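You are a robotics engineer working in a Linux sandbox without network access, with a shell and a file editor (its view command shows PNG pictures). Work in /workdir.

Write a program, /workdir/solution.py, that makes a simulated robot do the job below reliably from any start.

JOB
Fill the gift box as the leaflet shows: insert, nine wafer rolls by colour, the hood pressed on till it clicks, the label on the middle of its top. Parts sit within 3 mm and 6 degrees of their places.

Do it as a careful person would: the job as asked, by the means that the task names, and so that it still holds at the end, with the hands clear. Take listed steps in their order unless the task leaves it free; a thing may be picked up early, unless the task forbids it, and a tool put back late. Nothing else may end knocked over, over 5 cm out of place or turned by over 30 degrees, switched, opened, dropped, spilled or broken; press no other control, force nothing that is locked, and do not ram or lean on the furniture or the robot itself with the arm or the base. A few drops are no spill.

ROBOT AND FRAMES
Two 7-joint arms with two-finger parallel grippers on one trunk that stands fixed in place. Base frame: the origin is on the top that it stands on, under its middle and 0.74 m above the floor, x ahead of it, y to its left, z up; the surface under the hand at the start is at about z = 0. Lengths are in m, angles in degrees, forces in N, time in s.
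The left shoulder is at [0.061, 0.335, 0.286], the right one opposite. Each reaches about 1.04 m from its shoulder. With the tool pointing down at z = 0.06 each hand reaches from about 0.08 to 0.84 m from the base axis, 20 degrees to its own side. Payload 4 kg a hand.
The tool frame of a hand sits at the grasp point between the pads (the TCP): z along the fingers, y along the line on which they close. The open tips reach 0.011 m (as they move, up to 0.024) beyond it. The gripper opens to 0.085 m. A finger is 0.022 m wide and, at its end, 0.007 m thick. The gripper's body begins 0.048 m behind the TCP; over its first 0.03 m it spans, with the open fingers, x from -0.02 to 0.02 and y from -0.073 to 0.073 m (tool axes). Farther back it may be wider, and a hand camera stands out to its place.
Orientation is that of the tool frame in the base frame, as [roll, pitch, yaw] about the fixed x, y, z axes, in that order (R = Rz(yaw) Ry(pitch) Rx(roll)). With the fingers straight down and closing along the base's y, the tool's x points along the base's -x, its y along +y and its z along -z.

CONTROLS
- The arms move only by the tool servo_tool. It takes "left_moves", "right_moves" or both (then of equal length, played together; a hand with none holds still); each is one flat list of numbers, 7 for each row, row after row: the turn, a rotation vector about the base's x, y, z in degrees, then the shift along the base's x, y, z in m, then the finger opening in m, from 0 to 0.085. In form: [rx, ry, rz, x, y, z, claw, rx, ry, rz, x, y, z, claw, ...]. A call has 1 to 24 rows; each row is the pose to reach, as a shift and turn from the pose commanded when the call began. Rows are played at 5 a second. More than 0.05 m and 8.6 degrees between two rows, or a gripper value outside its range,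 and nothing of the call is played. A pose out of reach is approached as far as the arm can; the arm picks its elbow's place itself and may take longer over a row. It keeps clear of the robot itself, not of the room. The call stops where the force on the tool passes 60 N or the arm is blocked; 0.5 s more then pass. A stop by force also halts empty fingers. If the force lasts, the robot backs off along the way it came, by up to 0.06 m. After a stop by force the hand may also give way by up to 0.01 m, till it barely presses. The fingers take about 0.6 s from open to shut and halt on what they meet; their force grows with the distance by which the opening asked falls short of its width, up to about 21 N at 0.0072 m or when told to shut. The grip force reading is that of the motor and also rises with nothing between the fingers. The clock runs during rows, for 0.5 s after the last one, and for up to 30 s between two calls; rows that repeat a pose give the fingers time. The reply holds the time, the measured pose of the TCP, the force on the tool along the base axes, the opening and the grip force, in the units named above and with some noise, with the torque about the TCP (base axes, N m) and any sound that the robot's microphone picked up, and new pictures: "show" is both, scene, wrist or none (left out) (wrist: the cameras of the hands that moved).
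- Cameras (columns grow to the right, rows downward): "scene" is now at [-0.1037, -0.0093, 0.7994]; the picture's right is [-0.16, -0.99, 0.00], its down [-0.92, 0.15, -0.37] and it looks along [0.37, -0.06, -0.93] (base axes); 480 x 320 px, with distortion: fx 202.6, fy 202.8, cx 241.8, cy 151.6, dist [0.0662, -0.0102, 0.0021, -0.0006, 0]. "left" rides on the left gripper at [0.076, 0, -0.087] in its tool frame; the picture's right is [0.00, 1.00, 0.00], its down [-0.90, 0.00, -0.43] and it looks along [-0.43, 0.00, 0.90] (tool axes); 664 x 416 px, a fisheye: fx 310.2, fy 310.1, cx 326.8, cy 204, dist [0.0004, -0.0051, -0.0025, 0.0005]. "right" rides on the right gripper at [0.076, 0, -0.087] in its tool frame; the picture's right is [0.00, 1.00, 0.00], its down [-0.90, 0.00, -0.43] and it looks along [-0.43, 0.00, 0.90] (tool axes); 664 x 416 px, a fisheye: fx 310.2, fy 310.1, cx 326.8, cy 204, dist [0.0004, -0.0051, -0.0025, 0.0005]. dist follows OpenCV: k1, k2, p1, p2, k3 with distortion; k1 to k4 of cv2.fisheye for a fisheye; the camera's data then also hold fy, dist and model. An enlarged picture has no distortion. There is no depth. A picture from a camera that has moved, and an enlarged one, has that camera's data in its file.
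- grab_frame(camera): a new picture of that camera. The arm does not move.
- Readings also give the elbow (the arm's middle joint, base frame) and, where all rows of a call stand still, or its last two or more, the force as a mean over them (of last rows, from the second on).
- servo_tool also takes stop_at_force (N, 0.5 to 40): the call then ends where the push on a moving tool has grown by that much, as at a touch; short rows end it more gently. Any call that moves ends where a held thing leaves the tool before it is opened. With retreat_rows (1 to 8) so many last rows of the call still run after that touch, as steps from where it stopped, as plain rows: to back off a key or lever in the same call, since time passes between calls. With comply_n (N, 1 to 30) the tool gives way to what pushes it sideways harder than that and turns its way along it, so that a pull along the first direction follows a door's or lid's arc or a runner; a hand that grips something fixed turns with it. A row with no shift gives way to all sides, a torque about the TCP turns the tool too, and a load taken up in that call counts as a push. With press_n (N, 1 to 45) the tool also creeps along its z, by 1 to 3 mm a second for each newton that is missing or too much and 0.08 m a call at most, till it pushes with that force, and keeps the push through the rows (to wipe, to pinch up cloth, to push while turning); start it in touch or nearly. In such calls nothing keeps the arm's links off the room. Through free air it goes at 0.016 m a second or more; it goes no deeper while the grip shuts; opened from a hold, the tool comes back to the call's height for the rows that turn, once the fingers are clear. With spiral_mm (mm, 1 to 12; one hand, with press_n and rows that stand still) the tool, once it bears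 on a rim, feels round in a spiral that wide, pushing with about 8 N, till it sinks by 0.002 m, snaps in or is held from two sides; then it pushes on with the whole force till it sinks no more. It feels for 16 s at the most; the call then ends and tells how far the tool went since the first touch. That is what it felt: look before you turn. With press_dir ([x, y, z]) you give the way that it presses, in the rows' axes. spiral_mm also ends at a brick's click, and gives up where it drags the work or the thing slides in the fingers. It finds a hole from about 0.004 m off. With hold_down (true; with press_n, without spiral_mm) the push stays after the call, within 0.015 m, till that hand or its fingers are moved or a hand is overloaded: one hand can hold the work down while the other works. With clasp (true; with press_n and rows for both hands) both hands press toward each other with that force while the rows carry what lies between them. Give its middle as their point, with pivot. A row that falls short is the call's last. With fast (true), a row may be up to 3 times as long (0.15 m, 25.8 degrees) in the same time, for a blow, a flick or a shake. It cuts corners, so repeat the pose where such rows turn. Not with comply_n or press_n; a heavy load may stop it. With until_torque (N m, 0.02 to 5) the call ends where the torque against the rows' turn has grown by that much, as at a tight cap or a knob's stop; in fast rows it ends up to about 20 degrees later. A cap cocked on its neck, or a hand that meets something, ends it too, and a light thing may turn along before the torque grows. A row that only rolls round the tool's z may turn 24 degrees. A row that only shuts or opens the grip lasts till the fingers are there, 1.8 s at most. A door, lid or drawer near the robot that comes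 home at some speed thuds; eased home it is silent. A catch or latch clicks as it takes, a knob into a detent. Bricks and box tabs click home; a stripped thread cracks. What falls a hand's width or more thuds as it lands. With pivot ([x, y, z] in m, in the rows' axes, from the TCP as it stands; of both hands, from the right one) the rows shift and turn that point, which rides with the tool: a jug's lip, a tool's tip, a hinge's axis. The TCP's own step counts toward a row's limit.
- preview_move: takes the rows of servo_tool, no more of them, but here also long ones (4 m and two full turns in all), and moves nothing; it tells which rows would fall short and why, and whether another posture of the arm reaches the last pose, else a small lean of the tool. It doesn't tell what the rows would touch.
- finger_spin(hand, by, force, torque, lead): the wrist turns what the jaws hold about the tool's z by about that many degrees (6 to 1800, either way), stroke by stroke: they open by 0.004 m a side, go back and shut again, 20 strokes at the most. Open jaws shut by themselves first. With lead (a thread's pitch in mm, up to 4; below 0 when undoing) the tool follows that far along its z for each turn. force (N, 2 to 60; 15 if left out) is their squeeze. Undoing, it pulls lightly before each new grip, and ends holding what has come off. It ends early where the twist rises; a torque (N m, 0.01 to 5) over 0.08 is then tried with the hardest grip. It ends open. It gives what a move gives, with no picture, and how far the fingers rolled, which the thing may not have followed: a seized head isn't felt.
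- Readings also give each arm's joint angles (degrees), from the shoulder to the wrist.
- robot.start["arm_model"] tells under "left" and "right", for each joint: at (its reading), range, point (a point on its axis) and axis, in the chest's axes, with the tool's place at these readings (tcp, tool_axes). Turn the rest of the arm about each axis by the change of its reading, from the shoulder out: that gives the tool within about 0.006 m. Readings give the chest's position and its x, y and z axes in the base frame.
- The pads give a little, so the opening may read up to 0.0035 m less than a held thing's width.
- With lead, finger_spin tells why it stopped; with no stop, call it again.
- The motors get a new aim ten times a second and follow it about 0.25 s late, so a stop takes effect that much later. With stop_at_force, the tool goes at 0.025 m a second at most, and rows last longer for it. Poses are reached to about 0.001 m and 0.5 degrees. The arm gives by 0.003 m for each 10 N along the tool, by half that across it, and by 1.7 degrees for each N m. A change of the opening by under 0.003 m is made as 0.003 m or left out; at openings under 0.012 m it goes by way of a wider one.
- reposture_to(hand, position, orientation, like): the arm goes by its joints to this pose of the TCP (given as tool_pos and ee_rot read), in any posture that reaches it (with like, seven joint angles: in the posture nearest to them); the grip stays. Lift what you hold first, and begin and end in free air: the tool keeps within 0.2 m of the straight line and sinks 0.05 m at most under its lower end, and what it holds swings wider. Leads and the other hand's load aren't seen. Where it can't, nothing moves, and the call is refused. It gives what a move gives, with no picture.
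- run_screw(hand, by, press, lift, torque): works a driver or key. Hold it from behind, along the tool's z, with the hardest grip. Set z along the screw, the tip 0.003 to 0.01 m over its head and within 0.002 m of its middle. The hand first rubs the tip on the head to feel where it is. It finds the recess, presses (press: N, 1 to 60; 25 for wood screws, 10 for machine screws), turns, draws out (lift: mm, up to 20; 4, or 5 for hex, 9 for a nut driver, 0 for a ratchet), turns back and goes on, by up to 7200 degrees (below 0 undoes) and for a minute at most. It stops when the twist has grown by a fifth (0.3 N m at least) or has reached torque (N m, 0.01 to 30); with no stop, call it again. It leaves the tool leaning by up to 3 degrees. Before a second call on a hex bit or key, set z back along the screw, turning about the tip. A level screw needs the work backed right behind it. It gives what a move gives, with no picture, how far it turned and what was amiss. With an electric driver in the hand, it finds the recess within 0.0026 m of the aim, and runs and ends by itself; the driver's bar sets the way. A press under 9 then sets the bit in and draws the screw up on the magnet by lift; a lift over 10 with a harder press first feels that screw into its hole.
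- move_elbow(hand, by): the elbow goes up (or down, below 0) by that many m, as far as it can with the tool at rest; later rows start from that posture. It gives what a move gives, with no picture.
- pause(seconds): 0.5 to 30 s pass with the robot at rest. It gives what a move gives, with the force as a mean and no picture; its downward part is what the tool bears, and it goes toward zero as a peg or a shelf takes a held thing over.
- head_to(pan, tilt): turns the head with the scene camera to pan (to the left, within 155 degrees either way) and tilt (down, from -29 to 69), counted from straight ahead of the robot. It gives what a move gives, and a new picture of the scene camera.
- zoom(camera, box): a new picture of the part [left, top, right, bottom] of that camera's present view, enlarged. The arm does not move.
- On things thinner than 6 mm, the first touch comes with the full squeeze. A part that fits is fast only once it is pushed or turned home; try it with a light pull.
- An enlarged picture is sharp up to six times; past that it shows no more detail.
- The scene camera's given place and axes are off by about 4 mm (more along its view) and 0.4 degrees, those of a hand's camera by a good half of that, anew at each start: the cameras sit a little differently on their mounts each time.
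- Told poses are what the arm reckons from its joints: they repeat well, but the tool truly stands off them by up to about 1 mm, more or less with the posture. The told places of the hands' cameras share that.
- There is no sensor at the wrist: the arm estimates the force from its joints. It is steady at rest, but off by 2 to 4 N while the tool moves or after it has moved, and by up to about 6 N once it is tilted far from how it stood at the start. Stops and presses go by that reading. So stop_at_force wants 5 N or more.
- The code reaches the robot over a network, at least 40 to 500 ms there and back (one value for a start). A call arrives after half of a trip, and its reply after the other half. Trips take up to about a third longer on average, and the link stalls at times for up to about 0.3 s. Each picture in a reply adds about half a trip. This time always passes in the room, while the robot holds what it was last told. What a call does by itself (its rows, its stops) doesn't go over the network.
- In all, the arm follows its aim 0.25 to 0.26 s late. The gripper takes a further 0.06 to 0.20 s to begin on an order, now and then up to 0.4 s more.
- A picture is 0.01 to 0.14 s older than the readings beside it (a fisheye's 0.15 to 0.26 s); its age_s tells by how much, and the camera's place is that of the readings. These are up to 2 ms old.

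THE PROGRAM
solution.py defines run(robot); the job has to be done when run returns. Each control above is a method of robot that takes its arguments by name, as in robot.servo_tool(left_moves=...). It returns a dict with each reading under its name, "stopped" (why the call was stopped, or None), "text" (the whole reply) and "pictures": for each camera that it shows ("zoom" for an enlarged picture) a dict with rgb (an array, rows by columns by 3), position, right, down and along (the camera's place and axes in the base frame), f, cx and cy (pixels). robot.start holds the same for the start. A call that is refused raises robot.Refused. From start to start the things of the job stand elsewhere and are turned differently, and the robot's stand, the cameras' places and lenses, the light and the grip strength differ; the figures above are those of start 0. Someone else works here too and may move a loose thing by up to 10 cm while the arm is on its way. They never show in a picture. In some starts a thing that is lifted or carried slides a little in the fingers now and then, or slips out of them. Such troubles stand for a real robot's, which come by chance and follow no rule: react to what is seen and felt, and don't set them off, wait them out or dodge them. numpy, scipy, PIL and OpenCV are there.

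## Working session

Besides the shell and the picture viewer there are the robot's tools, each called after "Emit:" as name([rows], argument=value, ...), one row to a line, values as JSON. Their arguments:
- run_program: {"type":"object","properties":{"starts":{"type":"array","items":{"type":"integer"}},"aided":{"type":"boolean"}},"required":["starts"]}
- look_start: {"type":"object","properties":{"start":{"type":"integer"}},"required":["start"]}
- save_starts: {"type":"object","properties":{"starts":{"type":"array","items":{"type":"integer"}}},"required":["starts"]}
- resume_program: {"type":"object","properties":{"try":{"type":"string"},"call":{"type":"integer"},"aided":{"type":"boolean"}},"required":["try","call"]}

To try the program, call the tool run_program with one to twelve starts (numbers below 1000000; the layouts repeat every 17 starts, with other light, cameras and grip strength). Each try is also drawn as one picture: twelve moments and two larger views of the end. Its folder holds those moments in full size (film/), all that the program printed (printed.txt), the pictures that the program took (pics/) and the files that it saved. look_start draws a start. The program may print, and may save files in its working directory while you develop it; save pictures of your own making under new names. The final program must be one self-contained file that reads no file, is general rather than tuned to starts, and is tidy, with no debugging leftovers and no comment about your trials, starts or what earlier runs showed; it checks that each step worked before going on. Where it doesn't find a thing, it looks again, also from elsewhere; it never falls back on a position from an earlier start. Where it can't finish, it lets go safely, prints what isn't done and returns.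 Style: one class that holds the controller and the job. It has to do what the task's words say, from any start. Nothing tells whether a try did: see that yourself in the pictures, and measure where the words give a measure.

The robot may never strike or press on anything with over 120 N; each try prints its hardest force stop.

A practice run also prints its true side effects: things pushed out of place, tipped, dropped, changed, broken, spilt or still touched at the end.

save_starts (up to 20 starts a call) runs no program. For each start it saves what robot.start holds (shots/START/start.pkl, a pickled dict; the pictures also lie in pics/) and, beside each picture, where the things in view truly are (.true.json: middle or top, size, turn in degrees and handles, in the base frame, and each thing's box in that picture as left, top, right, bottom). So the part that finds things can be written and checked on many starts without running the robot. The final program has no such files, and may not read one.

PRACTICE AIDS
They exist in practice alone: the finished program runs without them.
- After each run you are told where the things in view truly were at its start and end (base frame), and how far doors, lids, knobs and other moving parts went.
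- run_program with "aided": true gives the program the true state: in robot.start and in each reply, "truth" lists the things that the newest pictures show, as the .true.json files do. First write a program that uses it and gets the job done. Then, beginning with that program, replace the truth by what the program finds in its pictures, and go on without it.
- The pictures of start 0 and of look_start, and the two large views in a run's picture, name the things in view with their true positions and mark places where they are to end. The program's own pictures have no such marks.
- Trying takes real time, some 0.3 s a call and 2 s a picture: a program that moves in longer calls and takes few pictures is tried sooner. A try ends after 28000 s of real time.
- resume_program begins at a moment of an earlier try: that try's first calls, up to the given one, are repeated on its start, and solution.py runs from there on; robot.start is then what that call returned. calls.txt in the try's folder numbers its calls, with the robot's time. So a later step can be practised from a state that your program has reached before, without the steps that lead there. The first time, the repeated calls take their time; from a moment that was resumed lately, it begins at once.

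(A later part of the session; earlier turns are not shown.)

Emit:
run_program(starts=[2024,2025,2026,2027,2028,2029,2030,2031,2032,2033,2034,2035])

```text
start 2024: the program ran to its end; ended at 872 s after 388 calls; force stops 0; side effects: none; picture: runs/087_start2024/film.png
truly, at the start (base frame, m): gift box base middle [0.293, -0.139, 0.01], turned 40.0 degrees; holed insert middle [0.23, 0.103, 0.015], turned -94.0 degrees; pink wafer roll middle [0.265, -0.268, 0.048], turned -90.0 degrees; pink wafer roll middle [0.265, -0.32, 0.048], turned -90.0 degrees; pink wafer roll middle [0.265, -0.372, 0.048], turned -90.0 degrees; pink wafer roll middle [0.315, -0.268, 0.048], turned -90.0 degrees; chocolate wafer roll middle [0.315, -0.32, 0.048], turned -90.0 degrees; chocolate wafer roll middle [0.315, -0.372, 0.048], turned -90.0 degrees; green wafer roll middle [0.365, -0.268, 0.048], turned -90.0 degrees; green wafer roll middle [0.365, -0.32, 0.048], turned -90.0 degrees; green wafer roll middle [0.365, -0.372, 0.048], turned -90.0 degrees; gift label middle [0.42, -0.031, 0.046], turned -89.0 degrees; clear hood middle [0.376, 0.118, 0.043], turned -70.0 degrees; label block middle [0.446, -0.031, 0.023], turned -89.0 degrees; leaflet middle [0.632, -0.025, 0.133], turned -90.0 degrees; roll rack middle [0.315, -0.32, 0.015], turned -90.0 degrees
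truly, at the end (base frame, m): gift box base middle [0.291, -0.144, 0.01], turned 40.0 degrees; holed insert middle [0.291, -0.143, 0.019], turned -140.0 degrees; pink wafer roll middle [0.287, -0.162, 0.047], turned -155.0 degrees; pink wafer roll middle [0.332, -0.093, 0.047], turned 24.0 degrees; pink wafer roll middle [0.234, -0.176, 0.047], turned 40.0 degrees; pink wafer roll middle [0.31, -0.143, 0.047], turned -64.0 degrees; chocolate wafer roll middle [0.259, -0.155, 0.047], turned -50.0 degrees; chocolate wafer roll middle [0.306, -0.114, 0.047], turned -35.0 degrees; green wafer roll middle [0.335, -0.122, 0.047], turned -65.0 degrees; green wafer roll middle [0.283, -0.135, 0.047], turned -50.0 degrees; green wafer roll middle [0.262, -0.184, 0.047], turned -49.0 degrees; gift label middle [0.29, -0.143, 0.096], turned 39.0 degrees; clear hood middle [0.291, -0.144, 0.053], turned -140.0 degrees; tea towel middle [0.274, 0.469, 0.023], its own corners [[0.337, 0.571, 0.034], [0.222, 0.553, 0.001], [0.267, 0.422, 0.058], [0.371, 0.406, 0.005]], 26% lying open; roll rack middle [0.315, -0.32, 0.015], turned -90.0 degrees
The gift box is filled, shut and labelled.

start 2025: the program ran to its end; ended at 829 s after 415 calls; force stops 0; side effects: none; picture: runs/087_start2025/film.png
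truly, at the start (base frame, m): gift box base middle [0.245, 0.01, 0.01], turned -46.0 degrees; holed insert middle [0.216, 0.294, 0.015], turned -84.0 degrees; pink wafer roll middle [0.215, -0.168, 0.048], turned -90.0 degrees; pink wafer roll middle [0.215, -0.22, 0.048], turned -90.0 degrees; pink wafer roll middle [0.215, -0.272, 0.048], turned -90.0 degrees; pink wafer roll middle [0.265, -0.168, 0.048], turned -90.0 degrees; chocolate wafer roll middle [0.265, -0.22, 0.048], turned -90.0 degrees; chocolate wafer roll middle [0.265, -0.272, 0.048], turned -90.0 degrees; green wafer roll middle [0.315, -0.168, 0.048], turned -90.0 degrees; green wafer roll middle [0.315, -0.22, 0.048], turned -90.0 degrees; green wafer roll middle [0.315, -0.272, 0.048], turned -90.0 degrees; gift label middle [0.362, 0.056, 0.046], turned -67.0 degrees; clear hood middle [0.298, 0.275, 0.043], turned -93.0 degrees; leaflet middle [0.59, -0.071, 0.133], turned -90.0 degrees; label block middle [0.386, 0.066, 0.023], turned -67.0 degrees; roll rack middle [0.265, -0.22, 0.015], turned -90.0 degrees
truly, at the end (base frame, m): gift box base middle [0.249, 0.007, 0.01], turned -45.0 degrees; holed insert middle [0.248, 0.007, 0.019], turned -45.0 degrees; pink wafer roll middle [0.268, 0.005, 0.047], turned -90.0 degrees; pink wafer roll middle [0.246, 0.027, 0.047], turned -74.0 degrees; pink wafer roll middle [0.286, -0.047, 0.047], turned 105.0 degrees; pink wafer roll middle [0.194, 0.043, 0.047], turned -60.0 degrees; chocolate wafer roll middle [0.217, 0.021, 0.047], turned -45.0 degrees; chocolate wafer roll middle [0.262, -0.024, 0.047], turned 120.0 degrees; green wafer roll middle [0.223, 0.05, 0.047], turned -59.0 degrees; green wafer roll middle [0.291, -0.018,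 0.047], turned -60.0 degrees; green wafer roll middle [0.24, -0.002, 0.047], turned -31.0 degrees; gift label middle [0.248, 0.006, 0.096], turned 133.0 degrees; clear hood middle [0.249, 0.007, 0.053], turned -45.0 degrees; tea towel middle [0.224, 0.569, 0.023], its own corners [[0.287, 0.671, 0.034], [0.172, 0.653, 0.001], [0.217, 0.522, 0.058], [0.321, 0.506, 0.005]], 26% lying open; roll rack middle [0.265, -0.22, 0.015], turned -90.0 degrees
The gift box is filled, shut and labelled.

start 2026: the program ran to its end; ended at 875 s after 403 calls; force stops 0; side effects: none; picture: runs/087_start2026/film.png
truly, at the start (base frame, m): gift box base middle [0.212, -0.076, 0.01], turned -91.0 degrees; holed insert middle [0.136, 0.199, 0.015], turned -96.0 degrees; pink wafer roll middle [0.165, -0.218, 0.048], turned -90.0 degrees; pink wafer roll middle [0.165, -0.27, 0.048], turned -90.0 degrees; pink wafer roll middle [0.165, -0.322, 0.048], turned -90.0 degrees; pink wafer roll middle [0.215, -0.218, 0.048], turned -90.0 degrees; chocolate wafer roll middle [0.215, -0.27, 0.048], turned -90.0 degrees; chocolate wafer roll middle [0.215, -0.322, 0.048], turned -90.0 degrees; green wafer roll middle [0.265, -0.218, 0.048], turned -90.0 degrees; green wafer roll middle [0.265, -0.27, 0.048], turned -90.0 degrees; green wafer roll middle [0.265, -0.322, 0.048], turned -90.0 degrees; gift label middle [0.298, 0.011, 0.046], turned -74.0 degrees; clear hood middle [0.263, 0.188, 0.043], turned -85.0 degrees; leaflet middle [0.521, -0.157, 0.133], turned -85.0 degrees; label block middle [0.323, 0.018, 0.023], turned -74.0 degrees; roll rack middle [0.215, -0.27, 0.015], turned -90.0 degrees
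truly, at the end (base frame, m): gift box base middle [0.212, -0.077, 0.01], turned -91.0 degrees; holed insert middle [0.211, -0.077, 0.019], turned 89.0 degrees; pink wafer roll middle [0.223, -0.141, 0.047], turned 179.0 degrees; pink wafer roll middle [0.199, -0.093, 0.047], turned 59.0 degrees; pink wafer roll middle [0.2, -0.061, 0.047], turned -91.0 degrees; pink wafer roll middle [0.225, -0.013, 0.047], turned -121.0 degrees; chocolate wafer roll middle [0.223, -0.109, 0.047], turned -107.0 degrees; chocolate wafer roll middle [0.225, -0.045, 0.047], turned -91.0 degrees; green wafer roll middle [0.223, -0.077, 0.047], turned -61.0 degrees; green wafer roll middle [0.198, -0.125, 0.047], turned -75.0 degrees; green wafer roll middle [0.201, -0.029, 0.047], turned -61.0 degrees; gift label middle [0.211, -0.077, 0.096], turned 133.0 degrees; clear hood middle [0.212, -0.077, 0.053], turned -91.0 degrees; tea towel middle [0.174, 0.52, 0.023], its own corners [[0.236, 0.621, 0.034], [0.122, 0.603, 0.001], [0.167, 0.472, 0.058], [0.27, 0.456, 0.005]], 26% lying open; roll rack middle [0.215, -0.27, 0.015], turned -90.0 degrees; leaflet middle [0.521, -0.157, 0.133], turned -85.0 degrees
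Trouble: the insert is not where it was.
The gift box is filled, shut and labelled.

start 2027: the program ran to its end; ended at 893 s after 407 calls; force stops 0; side effects: none; picture: runs/087_start2027/film.png
truly, at the start (base frame, m): gift box base middle [0.277, -0.093, 0.01], turned 157.0 degrees; holed insert middle [0.235, 0.137, 0.015], turned -52.0 degrees; pink wafer roll middle [0.265, -0.218, 0.048], turned -90.0 degrees; pink wafer roll middle [0.265, -0.27, 0.048], turned -90.0 degrees; pink wafer roll middle [0.265, -0.322, 0.048], turned -90.0 degrees; pink wafer roll middle [0.315, -0.218, 0.048], turned -90.0 degrees; chocolate wafer roll middle [0.315, -0.27, 0.048], turned -90.0 degrees; chocolate wafer roll middle [0.315, -0.322, 0.048], turned -90.0 degrees; green wafer roll middle [0.365, -0.218, 0.048], turned -90.0 degrees; green wafer roll middle [0.365, -0.27, 0.048], turned -90.0 degrees; green wafer roll middle [0.365, -0.322, 0.048], turned -90.0 degrees; gift label middle [0.41, 0.001, 0.046], turned -75.0 degrees; clear hood middle [0.353, 0.225, 0.043], turned 88.0 degrees; leaflet middle [0.62, -0.056, 0.133], turned -86.0 degrees; label block middle [0.435, 0.008, 0.023], turned -75.0 degrees
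truly, at the end (base frame, m): gift box base middle [0.281, -0.092, 0.01], turned 157.0 degrees; holed insert middle [0.28, -0.092, 0.019], turned -24.0 degrees; pink wafer roll middle [0.271, -0.076, 0.047], turned -69.0 degrees; pink wafer roll middle [0.334, -0.129, 0.047], turned -69.0 degrees; pink wafer roll middle [0.217, -0.078, 0.047], turned 157.0 degrees; pink wafer roll middle [0.301, -0.087, 0.047], turned -70.0 degrees; chocolate wafer roll middle [0.305, -0.117, 0.047], turned -69.0 degrees; chocolate wafer roll middle [0.247, -0.091, 0.047], turned -54.0 degrees; green wafer roll middle [0.242, -0.061, 0.047], turned -53.0 degrees; green wafer roll middle [0.329, -0.1, 0.047], turned -54.0 degrees; green wafer roll middle [0.275, -0.103, 0.047], turned -54.0 degrees; gift label middle [0.281, -0.092, 0.096], turned 156.0 degrees; clear hood middle [0.281, -0.092, 0.053], turned 157.0 degrees; tea towel middle [0.274, 0.519, 0.023], its own corners [[0.337, 0.621, 0.034], [0.222, 0.603, 0.001], [0.267, 0.472, 0.058], [0.371, 0.456, 0.005]], 26% lying open; roll rack middle [0.315, -0.27, 0.015], turned -90.0 degrees
The gift box is filled, shut and labelled.

start 2028: the program ran to its end; ended at 757 s after 394 calls; force stops 0; side effects: none; picture: runs/087_start2028/film.png
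truly, at the start (base frame, m): gift box base middle [0.265, 0.066, 0.01], turned -173.0 degrees; holed insert middle [0.194, 0.294, 0.015], turned -105.0 degrees; pink wafer roll middle [0.215, -0.068, 0.048], turned -90.0 degrees; pink wafer roll middle [0.215, -0.12, 0.048], turned -90.0 degrees; pink wafer roll middle [0.215, -0.172, 0.048], turned -90.0 degrees; pink wafer roll middle [0.265, -0.068, 0.048], turned -90.0 degrees; chocolate wafer roll middle [0.265, -0.12, 0.048], turned -90.0 degrees; chocolate wafer roll middle [0.265, -0.172, 0.048], turned -90.0 degrees; green wafer roll middle [0.315, -0.068, 0.048], turned -90.0 degrees; green wafer roll middle [0.315, -0.12, 0.048], turned -90.0 degrees; green wafer roll middle [0.315, -0.172, 0.048], turned -90.0 degrees; gift label middle [0.382, 0.156, 0.046], turned -95.0 degrees; clear hood middle [0.336, 0.305, 0.043], turned 132.0 degrees; leaflet middle [0.562, 0.038, 0.133], turned -92.0 degrees; label block middle [0.408, 0.154, 0.023], turned -95.0 degrees; roll rack middle [0.265, -0.12, 0.015], turned -90.0 degrees
truly, at the end (base frame, m): gift box base middle [0.263, 0.067, 0.01], turned -173.0 degrees; holed insert middle [0.263, 0.067, 0.019], turned -172.0 degrees; pink wafer roll middle [0.249, 0.053, 0.047], turned -81.0 degrees; pink wafer roll middle [0.325, 0.087, 0.047], turned -82.0 degrees; pink wafer roll middle [0.199, 0.071, 0.047], turned -37.0 degrees; pink wafer roll middle [0.281, 0.057, 0.047], turned -83.0 degrees; chocolate wafer roll middle [0.23, 0.075, 0.047], turned -67.0 degrees; chocolate wafer roll middle [0.294, 0.083, 0.047], turned -67.0 degrees; green wafer roll middle [0.217, 0.048, 0.047], turned -67.0 degrees; green wafer roll middle [0.262, 0.079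, 0.047], turned -66.0 degrees; green wafer roll middle [0.313, 0.061, 0.047], turned -67.0 degrees; gift label middle [0.263, 0.067, 0.096], turned 166.0 degrees; clear hood middle [0.263, 0.067, 0.053], turned -173.0 degrees; tea towel middle [0.224, 0.67, 0.023], its own corners [[0.286, 0.771, 0.034], [0.172, 0.753, 0.001], [0.217, 0.622, 0.058], [0.32, 0.606, 0.005]], 26% lying open; roll rack middle [0.265, -0.12, 0.015], turned -90.0 degrees
The gift box is filled, shut and labelled.

start 2029: the program ran to its end; ended at 725 s after 392 calls; force stops 0; side effects: none; picture: runs/087_start2029/film.png
truly, at the start (base frame, m): gift box base middle [0.229, -0.049, 0.01], turned -75.0 degrees; holed insert middle [0.141, 0.191, 0.015], turned -68.0 degrees; pink wafer roll middle [0.16, -0.216, 0.048], turned -88.0 degrees; pink wafer roll middle [0.162, -0.268, 0.048], turned -88.0 degrees; pink wafer roll middle [0.163, -0.32, 0.048], turned -88.0 degrees; pink wafer roll middle [0.21, -0.215, 0.048], turned -88.0 degrees; chocolate wafer roll middle [0.212, -0.267, 0.048], turned -88.0 degrees; chocolate wafer roll middle [0.213, -0.319, 0.048], turned -88.0 degrees; green wafer roll middle [0.26, -0.214, 0.048], turned -88.0 degrees; green wafer roll middle [0.261, -0.266, 0.048], turned -88.0 degrees; green wafer roll middle [0.263, -0.318, 0.048], turned -88.0 degrees; gift label middle [0.331, 0.059, 0.046], turned -99.0 degrees; clear hood middle [0.28, 0.232, 0.043], turned -96.0 degrees; leaflet middle [0.528, -0.085, 0.133], turned -86.0 degrees; label block middle [0.357, 0.055, 0.023], turned -99.0 degrees; roll rack middle [0.212, -0.267, 0.015], turned -88.0 degrees
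truly, at the end (base frame, m): gift box base middle [0.227, -0.047, 0.01], turned -75.0 degrees; holed insert middle [0.228, -0.047, 0.019], turned 106.0 degrees; pink wafer roll middle [0.256, -0.105, 0.047], turned -161.0 degrees; pink wafer roll middle [0.221, -0.064, 0.047], turned -102.0 degrees; pink wafer roll middle [0.213, -0.034, 0.047], turned -72.0 degrees; pink wafer roll middle [0.223, 0.019, 0.047], turned -102.0 degrees; chocolate wafer roll middle [0.249, -0.073, 0.047], turned -89.0 degrees; chocolate wafer roll middle [0.231, -0.012, 0.047], turned -73.0 degrees; green wafer roll middle [0.239, -0.043, 0.047], turned -60.0 degrees; green wafer roll middle [0.229, -0.097, 0.047], turned -60.0 degrees; green wafer roll middle [0.204, -0.003, 0.047], turned -43.0 degrees; gift label middle [0.228, -0.047, 0.096], turned 132.0 degrees; clear hood middle [0.227, -0.047, 0.053], turned 105.0 degrees; tea towel middle [0.174, 0.519, 0.023], its own corners [[0.237, 0.621, 0.034], [0.122, 0.603, 0.001], [0.167, 0.472, 0.058], [0.271, 0.456, 0.005]], 26% lying open; roll rack middle [0.212, -0.267, 0.015], turned -88.0 degrees; leaflet middle [0.528, -0.085, 0.133], turned -86.0 degrees
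The gift box is filled, shut and labelled.

start 2030: the program ran to its end; ended at 720 s after 391 calls; force stops 0; side effects: none; picture: runs/087_start2030/film.png
truly, at the start (base frame, m): gift box base middle [0.215, -0.003, 0.01], turned -112.0 degrees; holed insert middle [0.171, 0.254, 0.015], turned 84.0 degrees; pink wafer roll middle [0.164, -0.209, 0.048], turned -90.0 degrees; pink wafer roll middle [0.164, -0.261, 0.048], turned -90.0 degrees; pink wafer roll middle [0.164, -0.313, 0.048], turned -90.0 degrees; pink wafer roll middle [0.214, -0.209, 0.048], turned -90.0 degrees; chocolate wafer roll middle [0.214, -0.261, 0.048], turned -90.0 degrees; chocolate wafer roll middle [0.214, -0.313, 0.048], turned -90.0 degrees; green wafer roll middle [0.264, -0.209, 0.048], turned -90.0 degrees; green wafer roll middle [0.264, -0.261, 0.048], turned -90.0 degrees; green wafer roll middle [0.264, -0.313, 0.048], turned -90.0 degrees; gift label middle [0.326, -0.01, 0.046], turned -94.0 degrees; clear hood middle [0.284, 0.233, 0.043], turned -102.0 degrees; leaflet middle [0.503, -0.075, 0.133], turned -90.0 degrees; label block middle [0.352, -0.012, 0.023], turned -94.0 degrees; roll rack middle [0.214, -0.261, 0.015], turned -90.0 degrees
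truly, at the end (base frame, m): gift box base middle [0.216, -0.004, 0.01], turned -111.0 degrees; holed insert middle [0.216, -0.004, 0.019], turned 68.0 degrees; pink wafer roll middle [0.203, -0.068, 0.047], turned -156.0 degrees; pink wafer roll middle [0.2, -0.015, 0.047], turned -142.0 degrees; pink wafer roll middle [0.211, 0.014, 0.047], turned -111.0 degrees; pink wafer roll middle [0.251, 0.05, 0.047], turned -141.0 degrees; chocolate wafer roll middle [0.216, -0.039, 0.047], turned -127.0 degrees; chocolate wafer roll middle [0.24, 0.021, 0.047], turned -116.0 degrees; green wafer roll middle [0.222, 0.045, 0.047], turned -52.0 degrees; green wafer roll middle [0.228, -0.009, 0.047], turned -111.0 degrees; green wafer roll middle [0.187, -0.045, 0.047], turned -82.0 degrees; gift label middle [0.217, -0.005, 0.096], turned 46.0 degrees; clear hood middle [0.216, -0.004, 0.053], turned -111.0 degrees; tea towel middle [0.174, 0.52, 0.023], its own corners [[0.236, 0.621, 0.034], [0.122, 0.603, 0.001], [0.167, 0.472, 0.058], [0.27, 0.456, 0.005]], 26% lying open; roll rack middle [0.214, -0.261, 0.015], turned -90.0 degrees; leaflet middle [0.503, -0.075, 0.133], turned -90.0 degrees
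The gift box is filled, shut and labelled.

start 2031: the program ran to its end; ended at 774 s after 393 calls; force stops 0; side effects: none; picture: runs/087_start2031/film.png
truly, at the start (base frame, m): gift box base middle [0.241, 0.013, 0.01], turned 17.0 degrees; holed insert middle [0.204, 0.194, 0.015], turned 99.0 degrees; pink wafer roll middle [0.21, -0.166, 0.048], turned -94.0 degrees; pink wafer roll middle [0.206, -0.217, 0.048], turned -94.0 degrees; pink wafer roll middle [0.202, -0.269, 0.048], turned -94.0 degrees; pink wafer roll middle [0.26, -0.169, 0.048], turned -94.0 degrees; chocolate wafer roll middle [0.256, -0.221, 0.048], turned -94.0 degrees; chocolate wafer roll middle [0.252, -0.273, 0.048], turned -94.0 degrees; green wafer roll middle [0.31, -0.173, 0.048], turned -94.0 degrees; green wafer roll middle [0.306, -0.225, 0.048], turned -94.0 degrees; green wafer roll middle [0.302, -0.277, 0.048], turned -94.0 degrees; gift label middle [0.402, 0.039, 0.046], turned -85.0 degrees; clear hood middle [0.336, 0.245, 0.043], turned -88.0 degrees; leaflet middle [0.586, -0.023, 0.133], turned -90.0 degrees; label block middle [0.428, 0.041, 0.023], turned -85.0 degrees; roll rack middle [0.256, -0.221, 0.015], turned -94.0 degrees
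truly, at the end (base frame, m): gift box base middle [0.242, 0.012, 0.01], turned 17.0 degrees; holed insert middle [0.242, 0.013, 0.019], turned -163.0 degrees; pink wafer roll middle [0.261, 0.006, 0.047], turned -89.0 degrees; pink wafer roll middle [0.301, 0.043, 0.047], turned -30.0 degrees; pink wafer roll middle [0.231, -0.003, 0.047], turned -180.0 degrees; pink wafer roll middle [0.178, 0.006, 0.047], turned -58.0 degrees; chocolate wafer roll middle [0.207, 0.016, 0.047], turned -19.0 degrees; chocolate wafer roll middle [0.269, 0.034, 0.047], turned 0.0 degrees; green wafer roll middle [0.238, 0.025, 0.047], turned -61.0 degrees; green wafer roll middle [0.199, -0.013, 0.047], turned -49.0 degrees; green wafer roll middle [0.291, 0.015, 0.047], turned -49.0 degrees; gift label middle [0.242, 0.013, 0.096], turned 24.0 degrees; clear hood middle [0.242, 0.012, 0.053], turned 17.0 degrees; tea towel middle [0.224, 0.57, 0.023], its own corners [[0.286, 0.671, 0.034], [0.172, 0.653, 0.001], [0.217, 0.522, 0.058], [0.32, 0.506, 0.005]], 26% lying open; roll rack middle [0.256, -0.221, 0.015], turned -94.0 degrees
Trouble: the right hand did not get through: out of reach.
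The gift box is filled, shut and labelled.

start 2032: the program ran to its end; ended at 852 s after 391 calls; force stops 0; side effects: none; picture: runs/087_start2032/film.png
truly, at the start (base frame, m): gift box base middle [0.311, -0.085, 0.01], turned -28.0 degrees; holed insert middle [0.245, 0.183, 0.015], turned 78.0 degrees; pink wafer roll middle [0.265, -0.268, 0.048], turned -90.0 degrees; pink wafer roll middle [0.265, -0.32, 0.048], turned -90.0 degrees; pink wafer roll middle [0.265, -0.372, 0.048], turned -90.0 degrees; pink wafer roll middle [0.315, -0.268, 0.048], turned -90.0 degrees; chocolate wafer roll middle [0.315, -0.32, 0.048], turned -90.0 degrees; chocolate wafer roll middle [0.315, -0.372, 0.048], turned -90.0 degrees; green wafer roll middle [0.365, -0.268, 0.048], turned -90.0 degrees; green wafer roll middle [0.365, -0.32, 0.048], turned -90.0 degrees; green wafer roll middle [0.365, -0.372, 0.048], turned -90.0 degrees; gift label middle [0.448, 0.015, 0.046], turned -100.0 degrees; clear hood middle [0.35, 0.142, 0.043], turned -99.0 degrees; leaflet middle [0.644, -0.022, 0.133], turned -90.0 degrees; label block middle [0.474, 0.011, 0.023], turned -100.0 degrees; roll rack middle [0.315, -0.32, 0.015], turned -90.0 degrees
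truly, at the end (base frame, m): gift box base middle [0.316, -0.085, 0.01], turned -28.0 degrees; holed insert middle [0.315, -0.085, 0.019], turned -28.0 degrees; pink wafer roll middle [0.308, -0.067, 0.047], turned -62.0 degrees; pink wafer roll middle [0.336, -0.081, 0.047], turned -43.0 degrees; pink wafer roll middle [0.254, -0.066, 0.047], turned 166.0 degrees; pink wafer roll middle [0.366, -0.126, 0.047], turned -73.0 degrees; chocolate wafer roll middle [0.339, -0.111, 0.047], turned -58.0 degrees; chocolate wafer roll middle [0.282, -0.081, 0.047], turned -43.0 degrees; green wafer roll middle [0.364, -0.097, 0.047], turned -58.0 degrees; green wafer roll middle [0.279, -0.052, 0.047], turned -43.0 degrees; green wafer roll middle [0.31, -0.096, 0.047], turned -45.0 degrees; gift label middle [0.315, -0.085, 0.096], turned 156.0 degrees; clear hood middle [0.316, -0.085, 0.053], turned -28.0 degrees; tea towel middle [0.274, 0.469, 0.023], its own corners [[0.337, 0.571, 0.034], [0.222, 0.553, 0.001], [0.267, 0.422, 0.058], [0.371, 0.406, 0.005]], 26% lying open; roll rack middle [0.315, -0.32, 0.015], turned -90.0 degrees
The gift box is filled, shut and labelled.

start 2033: the program ran to its end; ended at 767 s after 391 calls; force stops 0; side effects: none; picture: runs/087_start2033/film.png
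truly, at the start (base frame, m): gift box base middle [0.269, 0.012, 0.01], turned 178.0 degrees; holed insert middle [0.202, 0.268, 0.015], turned 119.0 degrees; pink wafer roll middle [0.215, -0.168, 0.048], turned -90.0 degrees; pink wafer roll middle [0.215, -0.22, 0.048], turned -90.0 degrees; pink wafer roll middle [0.215, -0.272, 0.048], turned -90.0 degrees; pink wafer roll middle [0.265, -0.168, 0.048], turned -90.0 degrees; chocolate wafer roll middle [0.265, -0.22, 0.048], turned -90.0 degrees; chocolate wafer roll middle [0.265, -0.272, 0.048], turned -90.0 degrees; green wafer roll middle [0.315, -0.168, 0.048], turned -90.0 degrees; green wafer roll middle [0.315, -0.22, 0.048], turned -90.0 degrees; green wafer roll middle [0.315, -0.272, 0.048], turned -90.0 degrees; gift label middle [0.387, 0.034, 0.046], turned -96.0 degrees; clear hood middle [0.338, 0.235, 0.043], turned -82.0 degrees; leaflet middle [0.567, -0.002, 0.133], turned -88.0 degrees; label block middle [0.412, 0.032, 0.023], turned -96.0 degrees; roll rack middle [0.265, -0.22, 0.015], turned -90.0 degrees
truly, at the end (base frame, m): gift box base middle [0.273, 0.012, 0.01], turned 178.0 degrees; holed insert middle [0.273, 0.012, 0.019], turned -2.0 degrees; pink wafer roll middle [0.336, -0.002, 0.047], turned -108.0 degrees; pink wafer roll middle [0.257, 0.025, 0.047], turned -47.0 degrees; pink wafer roll middle [0.289, 0.024, 0.047], turned -32.0 degrees; pink wafer roll middle [0.208, 0.001, 0.047], turned -62.0 degrees; chocolate wafer roll middle [0.304, -0.002, 0.047], turned -62.0 degrees; chocolate wafer roll middle [0.241, 0.0, 0.047], turned -47.0 degrees; green wafer roll middle [0.272, -0.001, 0.047], turned -62.0 degrees; green wafer roll middle [0.225, 0.026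, 0.047], turned -46.0 degrees; green wafer roll middle [0.322, 0.022, 0.047], turned -47.0 degrees; gift label middle [0.272, 0.011, 0.096], turned 168.0 degrees; clear hood middle [0.273, 0.012, 0.053], turned -2.0 degrees; tea towel middle [0.224, 0.57, 0.023], its own corners [[0.286, 0.671, 0.034], [0.172, 0.653, 0.001], [0.217, 0.522, 0.058], [0.32, 0.506, 0.005]], 26% lying open; roll rack middle [0.265, -0.22, 0.015], turned -90.0 degrees
The gift box is filled, shut and labelled.

start 2034: the program ran to its end; ended at 777 s after 427 calls; force stops 0; side effects: gift green broken; picture: runs/087_start2034/film.png
truly, at the start (base frame, m): gift box base middle [0.272, 0.004, 0.01], turned 122.0 degrees; holed insert middle [0.213, 0.228, 0.015], turned 81.0 degrees; pink wafer roll middle [0.215, -0.168, 0.048], turned -90.0 degrees; pink wafer roll middle [0.215, -0.22, 0.048], turned -90.0 degrees; pink wafer roll middle [0.215, -0.272, 0.048], turned -90.0 degrees; pink wafer roll middle [0.265, -0.168, 0.048], turned -90.0 degrees; chocolate wafer roll middle [0.265, -0.22, 0.048], turned -90.0 degrees; chocolate wafer roll middle [0.265, -0.272, 0.048], turned -90.0 degrees; green wafer roll middle [0.315, -0.168, 0.048], turned -90.0 degrees; green wafer roll middle [0.315, -0.22, 0.048], turned -90.0 degrees; green wafer roll middle [0.315, -0.272, 0.048], turned -90.0 degrees; gift label middle [0.381, 0.076, 0.046], turned -105.0 degrees; clear hood middle [0.338, 0.246, 0.043], turned -98.0 degrees; leaflet middle [0.573, 0.01, 0.133], turned -94.0 degrees; label block middle [0.406, 0.069, 0.023], turned -105.0 degrees; roll rack middle [0.265, -0.22, 0.015], turned -90.0 degrees
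truly, at the end (base frame, m): gift box base middle [0.269, 0.006, 0.01], turned 122.0 degrees; holed insert middle [0.269, 0.006, 0.019], turned 122.0 degrees; pink wafer roll middle [0.314, -0.041, 0.047], turned -103.0 degrees; pink wafer roll middle [0.246, 0.067, 0.047], turned -88.0 degrees; pink wafer roll middle [0.25, 0.013, 0.047], turned 92.0 degrees; pink wafer roll middle [0.268, -0.014, 0.047], turned -73.0 degrees; chocolate wafer roll middle [0.296, -0.015, 0.047], turned -58.0 degrees; chocolate wafer roll middle [0.264, 0.04, 0.047], turned -73.0 degrees; green wafer roll middle [0.28, 0.013, 0.047], turned -118.0 degrees; green wafer roll middle [0.234, 0.041, 0.047], turned -43.0 degrees; green wafer roll middle [0.285, -0.042, 0.047], turned -43.0 degrees; gift label middle [0.269, 0.007, 0.096], turned 140.0 degrees; clear hood middle [0.269, 0.006, 0.053], turned 122.0 degrees; tea towel middle [0.224, 0.57, 0.023], its own corners [[0.286, 0.671, 0.034], [0.172, 0.653, 0.001], [0.217, 0.522, 0.058], [0.32, 0.506, 0.005]], 26% lying open; roll rack middle [0.265, -0.22, 0.015], turned -90.0 degrees
Trouble: the green roll does not come out of the rack.
The gift box is filled, shut and labelled.

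start 2035: the program ran to its end; ended at 786 s after 422 calls; force stops 0; side effects: none; picture: runs/087_start2035/film.png
truly, at the start (base frame, m): gift box base middle [0.241, 0.054, 0.01], turned 10.0 degrees; holed insert middle [0.18, 0.302, 0.015], turned -87.0 degrees; pink wafer roll middle [0.215, -0.068, 0.048], turned -90.0 degrees; pink wafer roll middle [0.215, -0.12, 0.048], turned -90.0 degrees; pink wafer roll middle [0.215, -0.172, 0.048], turned -90.0 degrees; pink wafer roll middle [0.265, -0.068, 0.048], turned -90.0 degrees; chocolate wafer roll middle [0.265, -0.12, 0.048], turned -90.0 degrees; chocolate wafer roll middle [0.265, -0.172, 0.048], turned -90.0 degrees; green wafer roll middle [0.315, -0.068, 0.048], turned -90.0 degrees; green wafer roll middle [0.315, -0.12, 0.048], turned -90.0 degrees; green wafer roll middle [0.315, -0.172, 0.048], turned -90.0 degrees; gift label middle [0.387, 0.157, 0.046], turned -103.0 degrees; clear hood middle [0.334, 0.293, 0.043], turned -36.0 degrees; leaflet middle [0.585, 0.195, 0.133], turned -88.0 degrees; label block middle [0.412, 0.151, 0.023], turned -103.0 degrees; roll rack middle [0.265, -0.12, 0.015], turned -90.0 degrees
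truly, at the end (base frame, m): gift box base middle [0.246, 0.056, 0.01], turned 10.0 degrees; holed insert middle [0.245, 0.056, 0.019], turned 10.0 degrees; pink wafer roll middle [0.185, 0.034, 0.047], turned -79.0 degrees; pink wafer roll middle [0.228, 0.066, 0.047], turned -79.0 degrees; pink wafer roll middle [0.311, 0.056, 0.047], turned -65.0 degrees; pink wafer roll middle [0.26, 0.071, 0.047], turned -80.0 degrees; chocolate wafer roll middle [0.216, 0.039, 0.047], turned -65.0 degrees; chocolate wafer roll middle [0.279, 0.05, 0.047], turned -65.0 degrees; green wafer roll middle [0.196, 0.06, 0.047], turned -65.0 degrees; green wafer roll middle [0.248, 0.044, 0.047], turned -65.0 degrees; green wafer roll middle [0.291, 0.076, 0.047], turned -63.0 degrees; gift label middle [0.245, 0.055, 0.096], turned 163.0 degrees; clear hood middle [0.246, 0.056, 0.053], turned 10.0 degrees; tea towel middle [0.224, 0.67, 0.023], its own corners [[0.286, 0.771, 0.034], [0.172, 0.753, 0.001], [0.217, 0.622, 0.058], [0.32, 0.606, 0.005]], 26% lying open; roll rack middle [0.265, -0.12, 0.015], turned -90.0 degrees
Trouble: the right hand did not get through: stopped in row 5 (right hand): the held thing left the tool; the commanded pose is now the measured one.
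Trouble: the right hand did not get through: out of reach.
The gift box is filled, shut and labelled.
```

```bash
cd /workdir; ls; ls runs | tail -15; ls runs/087_start2034 | head; cat runs/087_start2034/printed.txt | cut -c1-300; ls runs/087_start2034/pics | wc -l
```

```text
dev
pics
runs
shots
solution.py
start0
084_start3008
085_start3005
086_start3007
087_start2024
087_start2025
087_start2026
087_start2027
087_start2028
087_start2029
087_start2030
087_start2031
087_start2032
087_start2033
087_start2034
087_start2035
calls.txt
film
film.png
pics
printed.txt
solution.py
Trouble: the green roll does not come out of the rack.
The gift box is filled, shut and labelled.
220
```

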